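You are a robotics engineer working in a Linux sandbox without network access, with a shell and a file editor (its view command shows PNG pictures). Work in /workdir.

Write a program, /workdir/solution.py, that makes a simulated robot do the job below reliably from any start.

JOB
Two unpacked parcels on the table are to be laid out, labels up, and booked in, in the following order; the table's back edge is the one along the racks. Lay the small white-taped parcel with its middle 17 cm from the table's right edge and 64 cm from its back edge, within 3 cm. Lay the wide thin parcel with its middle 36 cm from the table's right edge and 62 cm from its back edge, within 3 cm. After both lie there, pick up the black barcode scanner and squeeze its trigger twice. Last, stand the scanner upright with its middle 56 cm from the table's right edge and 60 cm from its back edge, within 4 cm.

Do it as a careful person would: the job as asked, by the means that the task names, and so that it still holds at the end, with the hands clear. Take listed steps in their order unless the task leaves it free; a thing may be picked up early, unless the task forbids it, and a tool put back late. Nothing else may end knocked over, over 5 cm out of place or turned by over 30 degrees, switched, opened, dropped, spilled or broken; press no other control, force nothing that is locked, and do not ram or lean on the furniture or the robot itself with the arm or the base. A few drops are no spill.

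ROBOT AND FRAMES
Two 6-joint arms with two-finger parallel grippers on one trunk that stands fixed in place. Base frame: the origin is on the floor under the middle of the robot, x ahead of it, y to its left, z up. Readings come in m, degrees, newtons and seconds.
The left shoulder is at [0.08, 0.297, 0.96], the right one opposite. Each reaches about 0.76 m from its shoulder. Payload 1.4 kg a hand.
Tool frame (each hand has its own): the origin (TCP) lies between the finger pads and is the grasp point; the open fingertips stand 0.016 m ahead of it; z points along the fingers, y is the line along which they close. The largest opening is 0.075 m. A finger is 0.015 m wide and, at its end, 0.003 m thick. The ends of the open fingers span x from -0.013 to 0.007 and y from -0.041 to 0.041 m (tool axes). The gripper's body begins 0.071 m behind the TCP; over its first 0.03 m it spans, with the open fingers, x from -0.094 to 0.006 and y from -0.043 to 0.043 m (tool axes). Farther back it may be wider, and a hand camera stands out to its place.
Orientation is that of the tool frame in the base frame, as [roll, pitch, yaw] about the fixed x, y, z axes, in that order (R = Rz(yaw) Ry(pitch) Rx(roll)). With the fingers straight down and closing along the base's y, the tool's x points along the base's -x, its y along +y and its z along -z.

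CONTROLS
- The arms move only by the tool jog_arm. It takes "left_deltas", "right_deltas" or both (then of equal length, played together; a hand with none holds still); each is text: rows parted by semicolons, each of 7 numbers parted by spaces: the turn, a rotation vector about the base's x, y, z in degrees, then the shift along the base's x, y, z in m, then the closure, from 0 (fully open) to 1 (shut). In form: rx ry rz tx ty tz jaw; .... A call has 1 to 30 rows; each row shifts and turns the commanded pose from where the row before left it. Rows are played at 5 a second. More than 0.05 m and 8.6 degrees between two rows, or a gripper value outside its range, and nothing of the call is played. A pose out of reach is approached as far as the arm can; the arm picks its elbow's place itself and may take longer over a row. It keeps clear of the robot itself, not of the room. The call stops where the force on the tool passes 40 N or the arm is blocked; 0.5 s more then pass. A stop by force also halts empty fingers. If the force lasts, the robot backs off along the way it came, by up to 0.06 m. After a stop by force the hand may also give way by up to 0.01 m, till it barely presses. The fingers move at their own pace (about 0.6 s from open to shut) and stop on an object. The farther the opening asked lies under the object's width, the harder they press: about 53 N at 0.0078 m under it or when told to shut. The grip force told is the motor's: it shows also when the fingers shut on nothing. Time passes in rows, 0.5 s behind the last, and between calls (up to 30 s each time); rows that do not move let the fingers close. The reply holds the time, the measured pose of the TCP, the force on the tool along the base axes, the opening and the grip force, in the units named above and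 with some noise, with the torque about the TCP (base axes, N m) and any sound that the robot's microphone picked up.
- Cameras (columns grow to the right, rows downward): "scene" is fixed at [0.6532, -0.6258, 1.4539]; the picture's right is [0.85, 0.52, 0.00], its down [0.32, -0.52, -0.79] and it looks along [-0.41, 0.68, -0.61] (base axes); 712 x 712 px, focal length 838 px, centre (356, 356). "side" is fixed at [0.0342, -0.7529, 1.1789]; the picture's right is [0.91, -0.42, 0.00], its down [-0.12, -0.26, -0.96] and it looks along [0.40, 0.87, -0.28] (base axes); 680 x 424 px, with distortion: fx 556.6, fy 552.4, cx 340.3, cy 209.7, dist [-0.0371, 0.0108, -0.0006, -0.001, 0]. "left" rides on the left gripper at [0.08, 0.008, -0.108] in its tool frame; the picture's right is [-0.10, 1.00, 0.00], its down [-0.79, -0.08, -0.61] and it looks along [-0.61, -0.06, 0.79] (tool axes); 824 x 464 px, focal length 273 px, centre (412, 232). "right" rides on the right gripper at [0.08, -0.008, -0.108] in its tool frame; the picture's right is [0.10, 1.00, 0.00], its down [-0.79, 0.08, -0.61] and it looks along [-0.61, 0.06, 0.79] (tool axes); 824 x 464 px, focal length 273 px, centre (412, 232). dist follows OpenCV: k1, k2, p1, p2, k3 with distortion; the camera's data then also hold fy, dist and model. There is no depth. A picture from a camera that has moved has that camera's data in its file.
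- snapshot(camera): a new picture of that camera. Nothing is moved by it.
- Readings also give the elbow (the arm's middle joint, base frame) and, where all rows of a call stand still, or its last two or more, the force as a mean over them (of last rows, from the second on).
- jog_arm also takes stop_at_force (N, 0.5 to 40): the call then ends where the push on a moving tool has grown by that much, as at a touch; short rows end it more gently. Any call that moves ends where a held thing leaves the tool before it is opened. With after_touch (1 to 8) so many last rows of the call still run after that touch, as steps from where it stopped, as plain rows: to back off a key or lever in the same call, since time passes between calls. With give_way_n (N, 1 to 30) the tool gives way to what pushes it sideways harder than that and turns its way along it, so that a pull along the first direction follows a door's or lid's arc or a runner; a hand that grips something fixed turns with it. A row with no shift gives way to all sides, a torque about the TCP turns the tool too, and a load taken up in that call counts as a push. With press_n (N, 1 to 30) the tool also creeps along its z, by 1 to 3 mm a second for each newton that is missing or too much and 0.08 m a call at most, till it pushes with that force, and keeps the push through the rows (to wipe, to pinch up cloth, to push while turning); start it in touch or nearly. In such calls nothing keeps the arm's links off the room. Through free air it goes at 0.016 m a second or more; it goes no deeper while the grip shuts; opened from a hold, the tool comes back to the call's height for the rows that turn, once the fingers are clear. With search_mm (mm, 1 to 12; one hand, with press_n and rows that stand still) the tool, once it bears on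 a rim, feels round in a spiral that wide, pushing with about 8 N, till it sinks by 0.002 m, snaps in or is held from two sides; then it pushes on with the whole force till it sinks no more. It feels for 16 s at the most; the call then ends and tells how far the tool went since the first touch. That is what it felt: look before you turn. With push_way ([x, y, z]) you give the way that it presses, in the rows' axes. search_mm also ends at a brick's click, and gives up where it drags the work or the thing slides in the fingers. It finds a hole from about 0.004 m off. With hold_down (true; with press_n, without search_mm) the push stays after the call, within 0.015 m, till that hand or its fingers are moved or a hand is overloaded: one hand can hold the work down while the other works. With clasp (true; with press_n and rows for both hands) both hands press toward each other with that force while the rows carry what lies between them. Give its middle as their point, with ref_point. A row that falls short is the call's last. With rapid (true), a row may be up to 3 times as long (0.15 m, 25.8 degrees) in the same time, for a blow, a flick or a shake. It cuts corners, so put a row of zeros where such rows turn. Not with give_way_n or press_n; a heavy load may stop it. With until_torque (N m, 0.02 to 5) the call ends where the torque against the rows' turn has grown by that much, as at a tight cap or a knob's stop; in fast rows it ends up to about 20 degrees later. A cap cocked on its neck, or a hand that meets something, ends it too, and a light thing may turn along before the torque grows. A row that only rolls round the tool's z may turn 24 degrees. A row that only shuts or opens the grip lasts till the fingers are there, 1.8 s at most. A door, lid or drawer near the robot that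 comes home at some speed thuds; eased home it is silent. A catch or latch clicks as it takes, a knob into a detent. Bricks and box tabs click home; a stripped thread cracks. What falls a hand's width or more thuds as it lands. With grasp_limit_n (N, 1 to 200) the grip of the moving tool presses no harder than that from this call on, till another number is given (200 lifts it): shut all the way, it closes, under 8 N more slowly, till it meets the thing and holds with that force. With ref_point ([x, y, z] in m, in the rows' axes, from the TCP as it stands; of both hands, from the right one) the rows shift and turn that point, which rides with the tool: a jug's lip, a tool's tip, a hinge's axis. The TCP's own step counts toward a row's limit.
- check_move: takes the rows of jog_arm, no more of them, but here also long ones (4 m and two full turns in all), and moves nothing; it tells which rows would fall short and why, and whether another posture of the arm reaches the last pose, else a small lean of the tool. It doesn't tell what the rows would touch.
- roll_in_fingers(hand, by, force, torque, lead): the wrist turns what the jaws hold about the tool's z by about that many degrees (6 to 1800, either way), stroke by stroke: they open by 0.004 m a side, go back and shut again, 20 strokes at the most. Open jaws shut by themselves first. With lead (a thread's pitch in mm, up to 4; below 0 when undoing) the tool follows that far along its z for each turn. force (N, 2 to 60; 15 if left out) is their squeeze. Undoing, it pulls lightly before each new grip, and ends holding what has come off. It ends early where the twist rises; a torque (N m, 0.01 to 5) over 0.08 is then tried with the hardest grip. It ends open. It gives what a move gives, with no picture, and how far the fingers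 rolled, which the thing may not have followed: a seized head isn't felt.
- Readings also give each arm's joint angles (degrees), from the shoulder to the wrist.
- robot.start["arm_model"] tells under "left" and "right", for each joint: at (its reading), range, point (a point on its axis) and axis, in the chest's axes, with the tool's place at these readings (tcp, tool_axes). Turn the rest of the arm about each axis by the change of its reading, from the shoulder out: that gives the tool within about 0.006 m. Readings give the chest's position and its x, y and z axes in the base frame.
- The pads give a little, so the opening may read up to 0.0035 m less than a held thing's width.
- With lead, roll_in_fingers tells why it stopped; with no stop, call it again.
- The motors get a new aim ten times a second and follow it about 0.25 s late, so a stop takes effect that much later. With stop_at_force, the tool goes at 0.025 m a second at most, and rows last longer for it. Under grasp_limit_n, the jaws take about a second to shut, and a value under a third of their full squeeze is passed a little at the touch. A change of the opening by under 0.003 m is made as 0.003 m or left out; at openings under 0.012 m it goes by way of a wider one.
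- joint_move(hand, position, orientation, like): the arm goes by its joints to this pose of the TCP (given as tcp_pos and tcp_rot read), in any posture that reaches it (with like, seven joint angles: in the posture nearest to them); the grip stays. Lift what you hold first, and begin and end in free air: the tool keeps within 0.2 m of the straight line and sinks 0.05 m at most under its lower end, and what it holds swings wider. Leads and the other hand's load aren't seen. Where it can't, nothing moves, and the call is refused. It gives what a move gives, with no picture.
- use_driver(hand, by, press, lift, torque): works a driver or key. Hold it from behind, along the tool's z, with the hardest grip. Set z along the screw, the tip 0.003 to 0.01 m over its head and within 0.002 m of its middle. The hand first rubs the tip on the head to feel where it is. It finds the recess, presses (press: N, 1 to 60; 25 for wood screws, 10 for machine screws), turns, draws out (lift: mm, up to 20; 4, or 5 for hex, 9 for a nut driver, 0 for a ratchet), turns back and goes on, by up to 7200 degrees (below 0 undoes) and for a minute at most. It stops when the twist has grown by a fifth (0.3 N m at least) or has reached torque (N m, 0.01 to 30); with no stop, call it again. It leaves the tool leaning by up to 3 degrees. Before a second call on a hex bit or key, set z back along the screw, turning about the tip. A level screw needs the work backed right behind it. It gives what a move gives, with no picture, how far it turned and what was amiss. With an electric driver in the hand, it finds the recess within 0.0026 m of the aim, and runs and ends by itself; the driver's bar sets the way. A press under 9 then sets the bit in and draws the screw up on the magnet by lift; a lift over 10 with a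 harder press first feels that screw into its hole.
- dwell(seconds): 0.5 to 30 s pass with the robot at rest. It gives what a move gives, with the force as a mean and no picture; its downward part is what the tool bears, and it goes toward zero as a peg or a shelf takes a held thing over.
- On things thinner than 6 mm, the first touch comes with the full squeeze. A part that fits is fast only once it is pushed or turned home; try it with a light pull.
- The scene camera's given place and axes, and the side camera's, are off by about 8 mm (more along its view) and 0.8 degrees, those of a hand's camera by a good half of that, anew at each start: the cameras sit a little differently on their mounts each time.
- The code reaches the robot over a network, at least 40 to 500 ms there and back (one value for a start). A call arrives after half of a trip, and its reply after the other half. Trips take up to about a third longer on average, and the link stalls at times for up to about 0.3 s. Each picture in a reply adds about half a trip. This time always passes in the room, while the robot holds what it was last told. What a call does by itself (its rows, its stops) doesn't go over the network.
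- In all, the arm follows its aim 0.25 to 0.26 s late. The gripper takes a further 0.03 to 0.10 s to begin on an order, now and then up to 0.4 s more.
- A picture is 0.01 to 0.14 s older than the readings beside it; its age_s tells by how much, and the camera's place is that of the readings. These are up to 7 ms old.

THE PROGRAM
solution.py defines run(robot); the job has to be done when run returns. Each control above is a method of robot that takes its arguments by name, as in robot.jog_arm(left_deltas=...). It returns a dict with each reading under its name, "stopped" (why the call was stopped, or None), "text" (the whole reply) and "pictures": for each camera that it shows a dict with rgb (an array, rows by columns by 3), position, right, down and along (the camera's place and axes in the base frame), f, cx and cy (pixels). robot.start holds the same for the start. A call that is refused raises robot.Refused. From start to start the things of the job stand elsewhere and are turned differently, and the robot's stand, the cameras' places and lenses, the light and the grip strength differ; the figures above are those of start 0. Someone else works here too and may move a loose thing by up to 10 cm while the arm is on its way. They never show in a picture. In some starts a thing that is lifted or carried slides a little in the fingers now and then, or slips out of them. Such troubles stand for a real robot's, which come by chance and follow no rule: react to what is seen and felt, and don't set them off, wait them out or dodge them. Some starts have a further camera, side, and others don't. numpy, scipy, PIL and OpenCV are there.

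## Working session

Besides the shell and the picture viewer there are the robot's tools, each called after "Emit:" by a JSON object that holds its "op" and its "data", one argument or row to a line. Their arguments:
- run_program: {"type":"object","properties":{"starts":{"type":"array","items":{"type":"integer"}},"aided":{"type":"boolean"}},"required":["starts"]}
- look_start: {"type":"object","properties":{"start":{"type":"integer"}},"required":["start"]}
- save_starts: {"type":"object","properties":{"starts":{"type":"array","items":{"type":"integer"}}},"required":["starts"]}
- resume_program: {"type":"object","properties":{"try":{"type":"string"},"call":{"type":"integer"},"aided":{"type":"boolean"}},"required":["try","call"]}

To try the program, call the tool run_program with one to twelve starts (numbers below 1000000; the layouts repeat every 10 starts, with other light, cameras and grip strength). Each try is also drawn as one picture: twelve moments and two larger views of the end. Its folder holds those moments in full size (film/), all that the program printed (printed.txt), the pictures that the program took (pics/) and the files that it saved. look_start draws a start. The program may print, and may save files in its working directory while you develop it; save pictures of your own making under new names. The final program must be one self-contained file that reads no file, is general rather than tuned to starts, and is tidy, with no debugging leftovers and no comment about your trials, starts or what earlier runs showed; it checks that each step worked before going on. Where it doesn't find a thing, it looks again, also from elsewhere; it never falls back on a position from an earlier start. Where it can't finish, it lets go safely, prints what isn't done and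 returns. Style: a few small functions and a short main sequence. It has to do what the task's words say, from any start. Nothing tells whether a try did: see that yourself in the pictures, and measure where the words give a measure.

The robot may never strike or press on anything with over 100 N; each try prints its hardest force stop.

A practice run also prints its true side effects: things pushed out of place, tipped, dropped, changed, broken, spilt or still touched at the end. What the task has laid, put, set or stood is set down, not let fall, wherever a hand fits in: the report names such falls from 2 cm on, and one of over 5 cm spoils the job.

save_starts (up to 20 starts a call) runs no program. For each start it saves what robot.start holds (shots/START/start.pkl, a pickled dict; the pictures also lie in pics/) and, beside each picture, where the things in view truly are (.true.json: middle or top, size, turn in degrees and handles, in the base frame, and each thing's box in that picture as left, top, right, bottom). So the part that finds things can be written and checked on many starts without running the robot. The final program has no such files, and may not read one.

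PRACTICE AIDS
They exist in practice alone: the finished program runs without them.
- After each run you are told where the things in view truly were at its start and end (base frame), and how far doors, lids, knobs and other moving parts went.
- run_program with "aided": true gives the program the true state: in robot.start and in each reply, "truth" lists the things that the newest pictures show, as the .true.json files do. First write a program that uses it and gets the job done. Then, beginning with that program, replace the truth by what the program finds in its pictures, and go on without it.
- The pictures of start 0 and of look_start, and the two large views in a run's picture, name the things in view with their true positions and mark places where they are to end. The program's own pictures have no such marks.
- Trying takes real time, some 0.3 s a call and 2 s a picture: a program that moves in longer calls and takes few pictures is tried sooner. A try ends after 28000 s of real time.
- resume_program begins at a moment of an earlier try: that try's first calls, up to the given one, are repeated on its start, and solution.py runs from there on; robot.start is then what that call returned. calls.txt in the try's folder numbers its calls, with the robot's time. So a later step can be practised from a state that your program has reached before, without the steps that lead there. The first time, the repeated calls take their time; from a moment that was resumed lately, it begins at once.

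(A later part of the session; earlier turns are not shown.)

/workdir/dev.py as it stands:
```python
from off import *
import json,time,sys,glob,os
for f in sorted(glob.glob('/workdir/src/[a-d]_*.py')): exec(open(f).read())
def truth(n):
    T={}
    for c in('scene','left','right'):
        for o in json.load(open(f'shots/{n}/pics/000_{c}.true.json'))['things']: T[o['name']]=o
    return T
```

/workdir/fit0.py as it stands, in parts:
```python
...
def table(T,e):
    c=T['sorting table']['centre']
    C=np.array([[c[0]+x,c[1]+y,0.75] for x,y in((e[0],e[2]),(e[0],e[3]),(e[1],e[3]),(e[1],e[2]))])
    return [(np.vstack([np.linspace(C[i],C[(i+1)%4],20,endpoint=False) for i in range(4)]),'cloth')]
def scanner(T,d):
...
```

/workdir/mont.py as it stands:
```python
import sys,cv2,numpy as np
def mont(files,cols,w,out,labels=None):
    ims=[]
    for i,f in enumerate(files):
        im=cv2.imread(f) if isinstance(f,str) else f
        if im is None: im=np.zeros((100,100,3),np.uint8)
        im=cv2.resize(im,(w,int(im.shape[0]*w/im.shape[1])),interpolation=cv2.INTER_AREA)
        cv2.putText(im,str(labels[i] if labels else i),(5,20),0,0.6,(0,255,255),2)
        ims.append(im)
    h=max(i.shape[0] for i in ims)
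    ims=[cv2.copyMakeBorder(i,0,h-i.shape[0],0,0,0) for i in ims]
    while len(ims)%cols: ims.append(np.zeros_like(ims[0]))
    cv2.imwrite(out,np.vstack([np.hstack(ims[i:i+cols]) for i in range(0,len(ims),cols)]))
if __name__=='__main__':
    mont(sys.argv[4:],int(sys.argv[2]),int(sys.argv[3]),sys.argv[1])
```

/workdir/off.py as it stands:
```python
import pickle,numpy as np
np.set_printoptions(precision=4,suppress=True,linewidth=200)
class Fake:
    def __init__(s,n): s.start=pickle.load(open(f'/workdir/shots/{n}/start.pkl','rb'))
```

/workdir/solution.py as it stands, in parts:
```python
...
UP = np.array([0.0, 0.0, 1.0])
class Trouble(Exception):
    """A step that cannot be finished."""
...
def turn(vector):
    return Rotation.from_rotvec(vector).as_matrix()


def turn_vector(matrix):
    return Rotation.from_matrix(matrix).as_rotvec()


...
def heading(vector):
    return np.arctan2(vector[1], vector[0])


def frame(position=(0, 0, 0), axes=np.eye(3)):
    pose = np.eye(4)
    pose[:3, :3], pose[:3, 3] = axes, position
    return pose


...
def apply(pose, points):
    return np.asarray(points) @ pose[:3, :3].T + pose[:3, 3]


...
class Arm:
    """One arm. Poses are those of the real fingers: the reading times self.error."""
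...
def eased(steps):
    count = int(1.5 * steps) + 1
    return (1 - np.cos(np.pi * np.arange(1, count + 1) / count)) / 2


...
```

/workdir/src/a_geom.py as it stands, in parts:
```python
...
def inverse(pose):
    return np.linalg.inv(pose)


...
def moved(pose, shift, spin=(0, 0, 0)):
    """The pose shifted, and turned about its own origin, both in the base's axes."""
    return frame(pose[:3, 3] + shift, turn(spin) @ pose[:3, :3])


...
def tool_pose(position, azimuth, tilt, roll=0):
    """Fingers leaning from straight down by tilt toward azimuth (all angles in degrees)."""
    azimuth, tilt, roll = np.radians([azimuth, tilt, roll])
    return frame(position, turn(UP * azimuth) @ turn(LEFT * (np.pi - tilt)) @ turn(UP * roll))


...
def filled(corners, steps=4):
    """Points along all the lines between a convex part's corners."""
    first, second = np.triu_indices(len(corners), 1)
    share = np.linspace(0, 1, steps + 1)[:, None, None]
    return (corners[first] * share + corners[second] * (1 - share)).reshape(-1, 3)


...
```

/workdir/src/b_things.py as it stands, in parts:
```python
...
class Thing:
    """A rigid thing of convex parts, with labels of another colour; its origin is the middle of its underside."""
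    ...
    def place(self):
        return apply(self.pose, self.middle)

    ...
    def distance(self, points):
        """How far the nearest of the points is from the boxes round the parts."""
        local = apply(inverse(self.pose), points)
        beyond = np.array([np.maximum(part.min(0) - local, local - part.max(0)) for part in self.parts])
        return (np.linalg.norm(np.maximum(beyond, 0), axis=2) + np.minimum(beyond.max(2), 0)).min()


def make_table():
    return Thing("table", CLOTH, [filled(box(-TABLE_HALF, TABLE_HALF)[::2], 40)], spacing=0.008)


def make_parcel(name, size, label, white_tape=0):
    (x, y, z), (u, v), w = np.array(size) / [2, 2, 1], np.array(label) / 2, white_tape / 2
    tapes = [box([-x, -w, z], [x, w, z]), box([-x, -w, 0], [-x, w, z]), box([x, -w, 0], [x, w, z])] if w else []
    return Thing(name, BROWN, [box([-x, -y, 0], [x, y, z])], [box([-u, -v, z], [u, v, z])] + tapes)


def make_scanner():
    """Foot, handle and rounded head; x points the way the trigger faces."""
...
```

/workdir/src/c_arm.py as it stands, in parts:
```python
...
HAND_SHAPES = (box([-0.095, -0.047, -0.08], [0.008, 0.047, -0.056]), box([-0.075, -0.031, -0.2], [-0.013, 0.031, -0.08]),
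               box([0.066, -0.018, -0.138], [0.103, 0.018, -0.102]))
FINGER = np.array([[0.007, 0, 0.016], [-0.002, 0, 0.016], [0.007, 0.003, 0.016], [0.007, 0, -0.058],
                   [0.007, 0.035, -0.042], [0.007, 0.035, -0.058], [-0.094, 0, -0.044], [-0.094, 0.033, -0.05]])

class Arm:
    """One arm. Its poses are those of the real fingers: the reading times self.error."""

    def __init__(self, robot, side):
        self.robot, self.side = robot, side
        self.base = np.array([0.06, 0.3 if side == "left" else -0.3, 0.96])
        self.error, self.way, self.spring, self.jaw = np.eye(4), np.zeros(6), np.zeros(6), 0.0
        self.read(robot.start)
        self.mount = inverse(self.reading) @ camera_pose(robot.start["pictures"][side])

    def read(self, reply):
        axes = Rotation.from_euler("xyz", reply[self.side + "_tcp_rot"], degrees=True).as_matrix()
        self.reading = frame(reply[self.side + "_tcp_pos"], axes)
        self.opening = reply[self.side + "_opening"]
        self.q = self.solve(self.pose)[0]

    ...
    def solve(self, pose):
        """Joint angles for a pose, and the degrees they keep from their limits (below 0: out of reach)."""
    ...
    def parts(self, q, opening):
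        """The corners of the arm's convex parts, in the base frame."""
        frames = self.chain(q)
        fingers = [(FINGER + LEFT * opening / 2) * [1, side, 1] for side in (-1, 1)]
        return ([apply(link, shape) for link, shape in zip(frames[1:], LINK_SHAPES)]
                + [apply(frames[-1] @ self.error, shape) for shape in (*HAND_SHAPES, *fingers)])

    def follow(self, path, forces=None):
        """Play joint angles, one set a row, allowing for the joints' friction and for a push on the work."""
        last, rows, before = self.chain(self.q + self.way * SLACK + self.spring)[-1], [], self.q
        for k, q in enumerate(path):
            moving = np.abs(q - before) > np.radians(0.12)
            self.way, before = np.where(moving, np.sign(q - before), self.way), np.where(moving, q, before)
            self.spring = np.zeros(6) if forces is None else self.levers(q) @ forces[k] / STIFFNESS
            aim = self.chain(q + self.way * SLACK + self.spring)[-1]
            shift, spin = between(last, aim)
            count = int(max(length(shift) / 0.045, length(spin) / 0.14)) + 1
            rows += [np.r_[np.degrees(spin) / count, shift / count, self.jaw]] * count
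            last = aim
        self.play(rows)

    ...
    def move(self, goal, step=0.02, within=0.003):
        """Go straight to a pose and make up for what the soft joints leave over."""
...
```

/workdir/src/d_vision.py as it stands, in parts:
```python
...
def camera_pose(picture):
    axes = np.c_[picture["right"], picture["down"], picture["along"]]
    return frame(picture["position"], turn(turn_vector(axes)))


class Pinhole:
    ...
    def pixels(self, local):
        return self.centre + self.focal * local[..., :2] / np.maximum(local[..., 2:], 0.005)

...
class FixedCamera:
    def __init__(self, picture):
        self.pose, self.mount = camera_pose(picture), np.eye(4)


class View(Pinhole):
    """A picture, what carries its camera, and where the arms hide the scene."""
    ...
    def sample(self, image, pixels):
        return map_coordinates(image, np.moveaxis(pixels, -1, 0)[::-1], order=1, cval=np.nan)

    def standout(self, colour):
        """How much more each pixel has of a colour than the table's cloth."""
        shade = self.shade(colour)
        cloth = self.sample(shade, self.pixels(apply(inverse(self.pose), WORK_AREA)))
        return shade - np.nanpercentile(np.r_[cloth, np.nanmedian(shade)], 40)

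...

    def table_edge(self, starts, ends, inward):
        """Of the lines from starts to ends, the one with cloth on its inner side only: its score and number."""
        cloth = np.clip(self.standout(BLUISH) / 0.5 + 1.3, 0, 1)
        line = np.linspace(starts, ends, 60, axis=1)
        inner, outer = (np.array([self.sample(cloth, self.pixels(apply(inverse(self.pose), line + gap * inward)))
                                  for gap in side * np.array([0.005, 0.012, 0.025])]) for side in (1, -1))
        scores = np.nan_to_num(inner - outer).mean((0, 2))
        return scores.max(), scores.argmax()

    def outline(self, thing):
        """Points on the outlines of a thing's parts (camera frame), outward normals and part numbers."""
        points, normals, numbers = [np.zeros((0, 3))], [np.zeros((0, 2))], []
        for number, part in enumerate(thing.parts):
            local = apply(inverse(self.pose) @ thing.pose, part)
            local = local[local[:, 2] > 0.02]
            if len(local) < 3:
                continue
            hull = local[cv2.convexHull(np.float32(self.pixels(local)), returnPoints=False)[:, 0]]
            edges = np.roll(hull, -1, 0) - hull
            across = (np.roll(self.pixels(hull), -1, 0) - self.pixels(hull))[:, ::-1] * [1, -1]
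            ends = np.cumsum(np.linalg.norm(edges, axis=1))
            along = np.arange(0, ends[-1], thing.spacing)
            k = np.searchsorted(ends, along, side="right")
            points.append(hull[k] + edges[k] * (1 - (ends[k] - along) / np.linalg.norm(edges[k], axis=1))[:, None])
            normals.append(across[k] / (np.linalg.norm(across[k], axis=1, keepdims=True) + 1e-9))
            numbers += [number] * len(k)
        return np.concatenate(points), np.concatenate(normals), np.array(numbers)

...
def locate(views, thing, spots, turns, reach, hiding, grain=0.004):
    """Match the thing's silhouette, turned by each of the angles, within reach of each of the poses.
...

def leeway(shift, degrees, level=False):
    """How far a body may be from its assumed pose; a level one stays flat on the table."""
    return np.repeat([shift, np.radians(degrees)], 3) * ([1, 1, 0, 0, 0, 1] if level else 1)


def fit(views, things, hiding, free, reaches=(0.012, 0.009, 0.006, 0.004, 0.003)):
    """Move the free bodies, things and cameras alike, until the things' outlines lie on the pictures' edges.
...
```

View /workdir/view/fing.png

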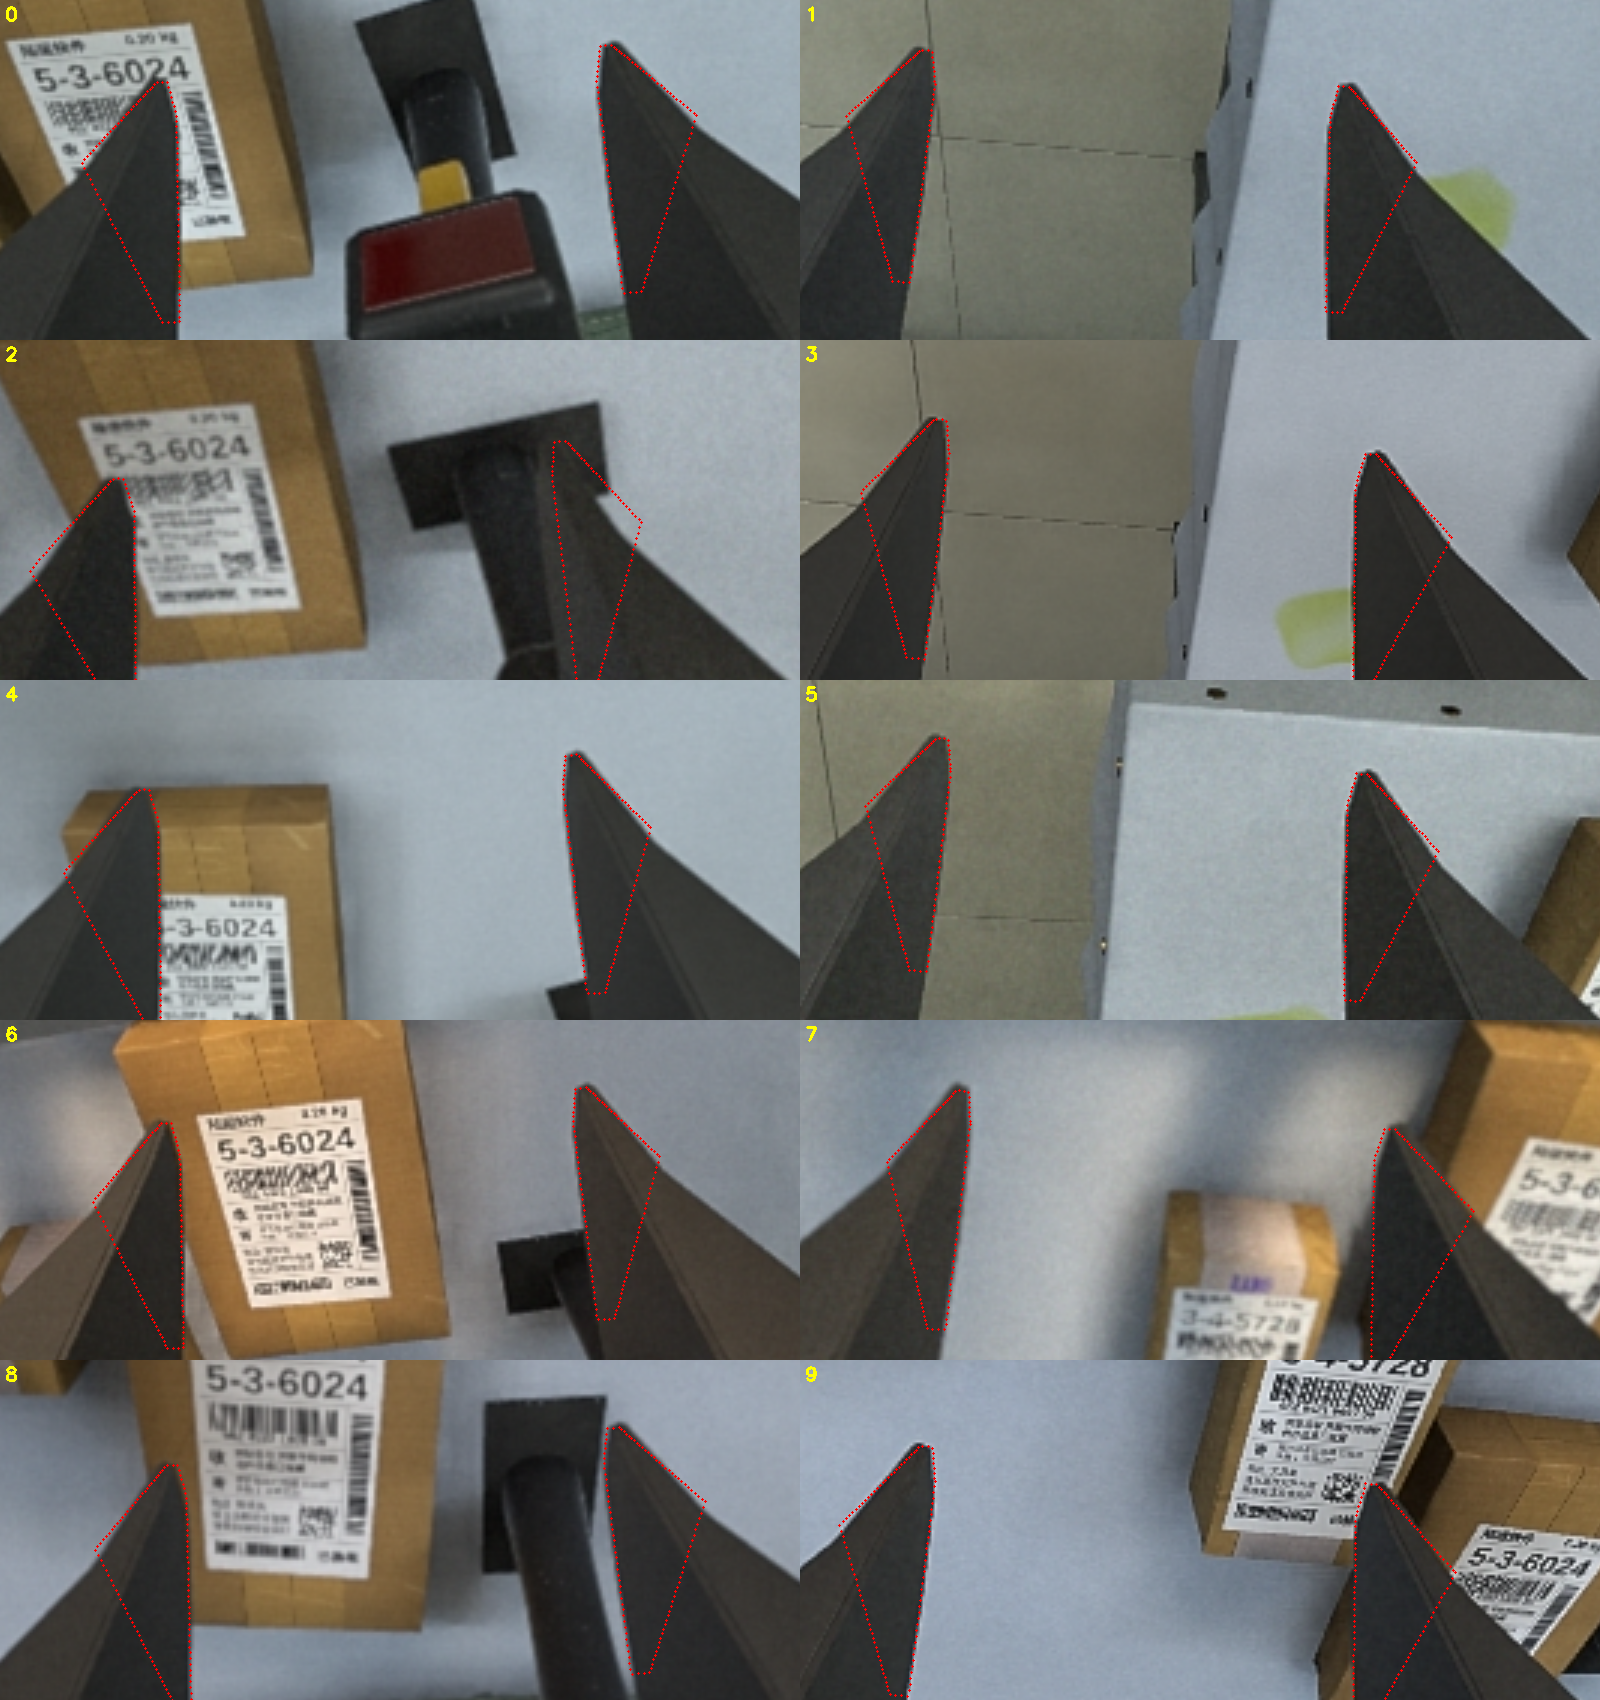

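```bash
cd /workdir; python3 t_fing3.py 5 -2.5 2.8 -26.5 5.4 7 3 | tail -17;python3 t_fing3.py 6 -2 2.8 -26 5.2 7 3 | tail -17; python3 - <<'E'
from dev import *
for n in range(10):
    s=Fake(n).start;print(n,s['left_tcp_pos'],s['right_tcp_pos'],np.round(s['pictures']['scene']['position'],2),np.round(Fake(n+10).start['pictures']['scene']['position'],2))
r=Fake(0);L=Arm(r,'left');R=Arm(r,'right')
for p,az,t in(((0.17,-0.52,1.0),-63,0),((0.17,-0.55,1.02),-66,5),((0.33,-0.25,1.02),0,8),((0.36,-0.25,1.03),0,12),((0.3,-0.25,1.02),0,5),((0.2,-0.52,1.02),0,5),((0.36,-0.25,1.04),20,15)):
    q,m=R.solve(tool_pose(p,az,t));print(p,az,t,np.degrees(q).round(),round(m))
E
```

```text
[ 0.8962  0.9997 -0.5071 -0.0135 -0.0668  0.0189  0.584 ] [ 0.6532 -0.418  -0.7625 -0.0547 -0.0736  0.0163  0.6253] [3.484  3.1548 4.3521 0.0947 0.0177 0.08   0.0694]
outer 16 291 [ 5.    2.58 16.   -0.39]
outer 12 293 [ 5.3   3.19 11.79 -0.09]
outer 8 303 [ 5.55  3.52  8.28 -0.  ]
outer 4 303 [5.87 3.93 3.85 0.08]
outer 0 308 [6.14 4.28 0.1  0.16]
outer -4 309 [ 6.44  4.67 -4.1   0.23]
outer -8 309 [ 6.69  4.99 -7.62  0.31]
outer -12 281 [  6.89   5.31 -11.59   0.5 ]
inner 16 792 [ 0.04  0.   16.   -0.45]
inner 12 376 [-5.75  0.   12.2   0.23]
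inner 8 413 [-9.31  0.    8.06  0.3 ]
inner 4 367 [-12.56   0.     4.26   0.31]
inner 0 402 [-16.17   0.     0.06   0.31]
inner -4 388 [-19.72   0.    -4.09   0.18]
inner -8 393 [-22.98   0.    -7.89  -0.02]
inner -12 184 [-25.58   0.   -10.93  -0.16]
[ 0.4207  0.9978 -0.4347 -0.0197 -0.0886  0.0155  0.5739] [ 0.124  -0.4221 -0.5716 -0.0567 -0.097   0.0347  0.61  ] [3.511  3.146  4.3154 0.0819 0.0246 0.0655 0.0734]
outer 16 222 [ 6.    2.05 16.   -0.78]
outer 12 293 [ 6.14  3.15 11.95 -0.35]
outer 8 304 [ 6.27  3.45  8.37 -0.13]
outer 4 306 [6.43 3.83 3.98 0.07]
outer 0 331 [ 6.57  4.17 -0.    0.26]
outer -4 309 [ 6.72  4.52 -4.11  0.45]
outer -8 309 [ 6.86  4.85 -7.97  0.63]
outer -12 247 [  6.96   5.13 -11.13   0.86]
inner 16 801 [ 0.99  0.   16.   -0.5 ]
inner 12 376 [-5.25  0.   12.2   0.22]
inner 8 449 [-8.51  0.    8.4   0.28]
inner 4 366 [-12.4    0.     3.87   0.3 ]
inner 0 365 [-15.67   0.     0.06   0.31]
inner -4 401 [-18.92   0.    -3.75   0.18]
inner -8 414 [-22.79   0.    -8.26  -0.02]
inner -12 151 [-25.4    0.   -11.3   -0.17]
0 [0.2992, 0.2567, 0.9823] [0.293, -0.4155, 0.9812] [ 0.65 -0.63  1.45] [ 0.74 -0.61  1.42]
1 [0.2972, 0.1516, 0.9831] [0.2675, -0.4534, 1.017] [ 1.18 -0.36  1.7 ] [ 1.12 -0.12  1.13]
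2 [0.3274, 0.2235, 1.0045] [0.2814, -0.432, 0.9814] [ 0.49 -0.77  1.4 ] [ 0.79 -0.63  1.49]
3 [0.3077, 0.1267, 1.004] [0.3078, -0.1267, 0.9835] [ 0.87 -0.5   1.35] [ 1.04 -0.21  1.53]
4 [0.3373, 0.2022, 0.9837] [0.2588, -0.0837, 0.9822] [ 0.63 -0.61  1.87] [ 0.59 -0.65  1.32]
5 [0.3087, 0.1269, 0.9855] [0.2755, -0.4447, 1.0053] [ 0.55 -0.74  1.46] [ 0.38 -0.74  1.47]
6 [0.3338, 0.2099, 0.9837] [0.2853, -0.4332, 0.9815] [ 0.44 -0.62  1.57] [ 0.47 -0.57  1.62]
7 [0.2831, 0.1767, 1.0182] [0.2632, -0.074, 0.9833] [ 0.86 -0.87  1.56] [ 0.3  -0.67  1.36]
8 [0.2526, 0.1033, 1.024] [0.2686, -0.4578, 0.9825] [ 0.61 -0.7   1.44] [ 0.65 -0.72  1.4 ]
9 [0.3001, 0.2574, 0.983] [0.2678, -0.0458, 0.9838] [ 0.3  -0.68  1.37] [ 0.61 -0.67  1.39]
(0.17, -0.52, 1.0) -63 0 [-63.   4.   6.  80.   0.  -0.] 8
(0.17, -0.55, 1.02) -66 5 [-66.   6.  -1.  81.   0.  -0.] 7
(0.33, -0.25, 1.02) 0 8 [10.  3.  1. 78. -1. 10.] 10
(0.36, -0.25, 1.03) 0 12 [ 9.  7. -5. 76. -2.  9.] 12
(0.3, -0.25, 1.02) 0 5 [11. -0.  5. 80. -1. 10.] 8
(0.2, -0.52, 1.02) 0 5 [-52.   1.   4.  82.   4. -52.] 6
(0.36, -0.25, 1.04) 20 15 [  9.   4.  -4.  75.   3. -10.] 13
```

```bash
cd /workdir; python3 - <<'E'
s=open('src/c_arm.py').read()
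s=s.replace('''

class Arm:''','''
FINGERTIP = np.array([[0.005, 0, 0.016], [0.005, 0.0027, 0.016], [-0.0025, 0, 0.016], [-0.0025, 0.0027, 0.016],
                      [0.007, 0, -0.012], [0.007, 0.0056, -0.012], [-0.027, 0, -0.012]])


def both_sides(shape, opening):
    return [(shape + LEFT * opening / 2) * [1, side, 1] for side in (-1, 1)]


class Arm:''')
s=s.replace('''        fingers = [(FINGER + LEFT * opening / 2) * [1, side, 1] for side in (-1, 1)]
''','').replace("(*HAND_SHAPES, *fingers)","(*HAND_SHAPES, *both_sides(FINGER, opening))")
s=s.replace('''        self.robot, self.side = robot, side
        self.base = np.array([0.06, 0.3 if side == "left" else -0.3, 0.96])
''','''        self.robot, self.side, self.sign = robot, side, 1 if side == "left" else -1
        self.base = np.array([0.06, 0.3 * self.sign, 0.96])
''')
s=s.replace('''    def follow(self''','''    def points(self, q):
        return np.concatenate([filled(part, 7) for part in self.parts(q, self.opening)])

    def follow(self''')
open('src/c_arm.py','w').write(s)

s=open('src/d_vision.py').read()
s=s.replace('''        self.pose, self.mount = camera_pose(picture), np.eye(4)''','''        self.side, self.pose, self.mount = "scene", camera_pose(picture), np.eye(4)''')
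a=s.index('    def table_edge');b=s.index('    def outline')
s=s[:a]+'''    def cloth_edge(self, lines, inward):
        """For each line: how clearly there is cloth on its inner side only. Seen from outside, the skirt misleads."""
        cloth = np.clip(self.standout(BLUISH) / 0.5 + 1.3, 0, 1)
        inner, outer = (np.array([self.sample(cloth, self.pixels(apply(inverse(self.pose), lines + gap * inward)))
                                  for gap in side * np.array([0.005, 0.012, 0.025])]) for side in (1, -1))
        return np.nan_to_num(inner - outer).mean((0, 2)) * ((self.pose[:3, 3] - lines[:, 0]) @ (inward + 0.2 * UP) > 0)

'''+s[b:]
s=s.replace('''def leeway(''','''def locate_table(views):
    """Find the table's front and right edges; gives the weaker one's score and the table's pose."""
    best = 0, 0, None
    for angle in np.radians(range(-6, 7, 2)):
        ahead, left, _ = turn(UP * angle).T
        places, scores = [], []
        for inward, along, offsets, span in ((ahead, left, np.arange(0.15, 0.5, 0.004), np.linspace(-0.3, 0.6, 50)),
                                             (left, ahead, np.arange(-0.7, -0.2, 0.004), np.linspace(0.4, 0.8, 25))):
            lines = offsets[:, None, None] * inward + span[:, None] * along + TABLE_HEIGHT * UP
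            found = sum(view.cloth_edge(lines, inward) for view in views)
            places.append(offsets[found.argmax()])
            scores.append(found.max())
        if sum(scores) > best[0]:
            best = sum(scores), min(scores), frame(axes=turn(UP * angle)) @ frame([*places, TABLE_HEIGHT] + TABLE_HALF)
    return best[1:]


def leeway(''')
open('src/d_vision.py','w').write(s)
E
cat > src/e_bench.py <<'E'


# ---------------------------------------------------------------- the bench: what stands where, and how to get there

SPOTS = [frame([x, y, TABLE_HEIGHT]) for x in np.arange(0.33, 0.7, 0.09) for y in np.arange(-0.36, 0.6, 0.09)]
FOUND, SURE = 0.35, 0.5


class Bench:
    def __init__(self, robot):
        self.robot, self.camera = robot, FixedCamera(robot.start["pictures"]["scene"])
        self.arms = self.left, self.right = Arm(robot, "left"), Arm(robot, "right")
        self.table, self.scanner = make_table(), make_scanner()
        self.wide = make_parcel("wide thin parcel", [0.195, 0.1254, 0.0414], [0.11, 0.07])
        self.small = make_parcel("small white-taped parcel", [0.145, 0.0804, 0.0514], [0.1, 0.066], 0.048)

    @property
    def things(self):
        return [thing for thing in (self.wide, self.small, self.scanner) if thing.pose is not None]

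    def view(self, carrier, masked=True):
        picture = self.robot.snapshot(camera=carrier.side)["pictures"][carrier.side]
        return View(picture, carrier, self.arms if masked else ())

    def calibrate(self, arm):
        """Find out how the hand's camera really sits from where it sees the fingertips."""
        view, tips = self.view(arm, masked=False), Thing("tips", BLACK, both_sides(FINGERTIP, arm.opening), spacing=0.001)
        tips.pose = arm.pose
        if fit([view], [tips], [], {tips: leeway(0.004, 0.5)}, (0.009, 0.007, 0.005, 0.003, 0.002))[tips] > 0.4:
            arm.mount = inverse(tips.pose) @ view.pose

    def find_parcels(self, view, spots):
        """Search one picture for both parcels; gives their scores and poses."""
        found = {}
        for parcel in (self.wide, self.small):
            _, pose = locate([view], parcel, spots[parcel], range(-90, 90, 15), 0.05, found)
            _, parcel.pose = found[parcel] = locate([view], parcel, [pose], range(-12, 13, 4), 0.02, found, 0.003)
        return found

    def survey(self, tilt):
        """Find everything afresh, and with it how far each camera is off."""
        parcels = self.wide, self.small
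        for arm in self.arms:
            self.park(arm)
        views = [self.view(self.camera)]
        for arm in self.arms:
            self.travel(arm, tool_pose([0.3 + 0.004 * tilt, 0.25 * arm.sign, 1.02], -tilt * arm.sign, tilt))
        views += [self.view(arm) for arm in self.arms]
        sights = [self.find_parcels(view, dict.fromkeys(parcels, SPOTS)) for view in views]
        best = max(sights, key=lambda found: min(score for score, _ in found.values()))
        for view, found in zip(views, sights):
            view.align([(apply(pose, parcel.middle), apply(best[parcel][1], parcel.middle))
                        for parcel, (score, pose) in found.items() if score > FOUND])
        for parcel in parcels:
            parcel.pose = best[parcel][1]
        free = {self.camera: leeway(0.008, 1.2), **dict.fromkeys(self.arms, leeway(0.008, 3)),
                **dict.fromkeys(parcels, leeway(0.05, 10, level=True))}
        fit(views, parcels, parcels, free, (0.02, 0.015, 0.012, 0.009, 0.006, 0.004))
        edges, self.table.pose = locate_table(views)
        score, self.scanner.pose = locate(views, self.scanner, SPOTS, range(0, 360, 20), 0.05, parcels)
        score, self.scanner.pose = locate(views, self.scanner, [self.scanner.pose], range(0, 360, 6), 0.02, parcels, 0.003)
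        free.update(dict.fromkeys([self.table, self.scanner], leeway(0.03, 5, level=True)))
        shares = fit(views, [self.table, *self.things], self.things, free)
        return sights, edges, score, shares, views

    def room(self, points, ignore=()):
        """The least distance from the points to the things, the table and the load at its back."""
        gaps = [thing.distance(points) for thing in self.things if thing not in ignore]
        return min([points[:, 2].min() - TABLE_HEIGHT, *gaps])

    def travel(self, arm, goal):
        """Go to a pose by the joints, raising the arm at the shoulder as far as the things on the way ask for."""
        end, margin = arm.solve(goal)
        if margin < -3:
            raise Trouble(f"the {arm.side} arm cannot reach far enough")
        needed = min(0.04, *(self.room(arm.points(q)) - 0.004 for q in (arm.q, end)))
        for lift in np.radians(range(0, 51, 10)):
            share = eased((np.abs(end - arm.q) @ [0.5, 0.5, 0.4, 0.3, 0.3, 0.15] + lift) / 0.06 + 1)[:, None]
            path = arm.q + share * (end - arm.q) - lift * np.sqrt(4 * share * (1 - share)) * np.eye(6)[1]
            if all(self.room(arm.points(q)) > needed for q in path):
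                arm.follow(path)
                return arm.move(goal, within=0.005)
        raise Trouble(f"the {arm.side} arm finds no free way")

    def park(self, arm):
        self.travel(arm, tool_pose([0.17, 0.55 * arm.sign, 1.02], 66 * arm.sign, 8))
E
python3 - <<'E'
s=open('/workdir/src/d_vision.py').read()
s=s.replace('''    def cloth_edge(''','''    def align(self, pairs):
        """Turn the camera on the spot so that what it saw at the first of each pair of points lies at the second."""
        eye = self.pose[:3, 3]
        rays = (np.reshape(pairs, (-1, 2, 3)) - eye)
        rays /= np.linalg.norm(rays, axis=2, keepdims=True)
        rays = rays[(rays[:, 0] * rays[:, 1]).sum(1) > np.cos(np.radians(12))]
        seen, true = (np.r_[rays[:, k], 0.05 * np.eye(3)] for k in (0, 1))
        spin = Rotation.align_vectors(true, seen)[0].as_rotvec()
        self.carrier.pose = moved(self.pose, 0, spin) @ inverse(self.carrier.mount)

    def cloth_edge(''')
open('/workdir/src/d_vision.py','w').write(s)
E
cat > dbg_head.py <<'E'


import pickle, time
np.set_printoptions(precision=4, suppress=True, linewidth=200)
NAMES = {'wide': 'thin flat parcel', 'small': 'slim white-taped parcel', 'scanner': 'barcode scanner', 'table': 'sorting table'}
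class Spy:
    def __init__(s, robot):
        s._r = robot; s.start = robot.start; s.Refused = robot.Refused; s.T = {}; s.log = []; s.last = robot.start; s.n = 0; s.note(robot.start)
    def note(s, rep):
        s.T.update({o['name']: o for o in rep.get('truth', [])})
    def __getattr__(s, name):
        def call(**k):
            rep = getattr(s._r, name)(**k); s.note(rep); s.n += 1
            if name == 'snapshot': s.log.append((s.n, k['camera'], rep['pictures'][k['camera']], {a: b for a, b in s.last.items() if a not in ('pictures', 'arm_model')}, dict(s.T)))
            else: s.last = rep
            return rep
        return call
def errors(b):
    T = b.robot.T; out = []
    for k, nm in NAMES.items():
        th = getattr(b, k)
        if nm not in T or th.pose is None: continue
        o = T[nm]; e = (np.degrees(heading(th.pose[:3, 0])) - (o['yaw'] - 90 if k in ('scanner', 'table') else o['yaw']) + 180) % 360 - 180
        if k != 'scanner': e = (e + 90) % 180 - 90
        out.append(f"{k} {((th.place[:2] - o['centre'][:2]) * 1000).round().astype(int)} {e:.1f}")
    return ' | '.join(out)
def err6(a):
    return np.r_[a.error[:3, 3] * 1000, np.degrees(turn_vector(a.error[:3, :3]))].round(1)
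def overlay(b, views, name, things=None):
    ims = []
    for v in views:
        im = np.uint8(np.clip(np.exp(v.logs) - 10, 0, 255))[:, :, ::-1].copy()
        im[cv2.morphologyEx(np.uint8(v.arms), cv2.MORPH_GRADIENT, np.ones((2, 2))) > 0] = (255, 200, 0)
        for th in things or [b.table, *b.things]:
            if th.pose is None: continue
            for u in v.pixels(v.outline(th)[0]):
                if np.abs(u).max() < 2000: cv2.circle(im, tuple(np.int32(u.round())), 1, (0, 0, 255), -1)
        ims.append(cv2.resize(im, None, fx=464 / im.shape[0], fy=464 / im.shape[0], interpolation=cv2.INTER_AREA))
    cv2.imwrite(name, np.hstack(ims))
E
cat > x1.py <<'E'
def run(robot):
    robot=Spy(robot);b=Bench(robot)
    for arm in b.arms:
        arm.move(moved(arm.pose,UP*(1.02-arm.pose[2,3])),within=0.01);b.park(arm);b.calibrate(arm);print(arm.side,arm.pose[:3,3],arm.mount[:3,3])
    t=time.time()
    try:
        sights,edges,score,shares,views=b.survey(8)
        print([[round(float(s),2) for s,_ in f.values()] for f in sights],f'edges {edges:.2f} scanner {score:.2f}',np.round(list(shares.values()),2),f'{time.time()-t:.0f}s')
        print(errors(b),err6(b.left),err6(b.right));overlay(b,views,'ov.jpg')
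    finally: pickle.dump(robot.log,open('log.pkl','wb'))
E
cat > mk.sh <<'E'
#!/bin/bash
cd /workdir; cat src/[a-z]_*.py ${1:+dbg_head.py} $1 > solution.py; python3 -c "import ast;ast.parse(open('solution.py').read())"; wc -l solution.py
E
chmod +x mk.sh; ./mk.sh x1.py
```

```text
636 solution.py
```

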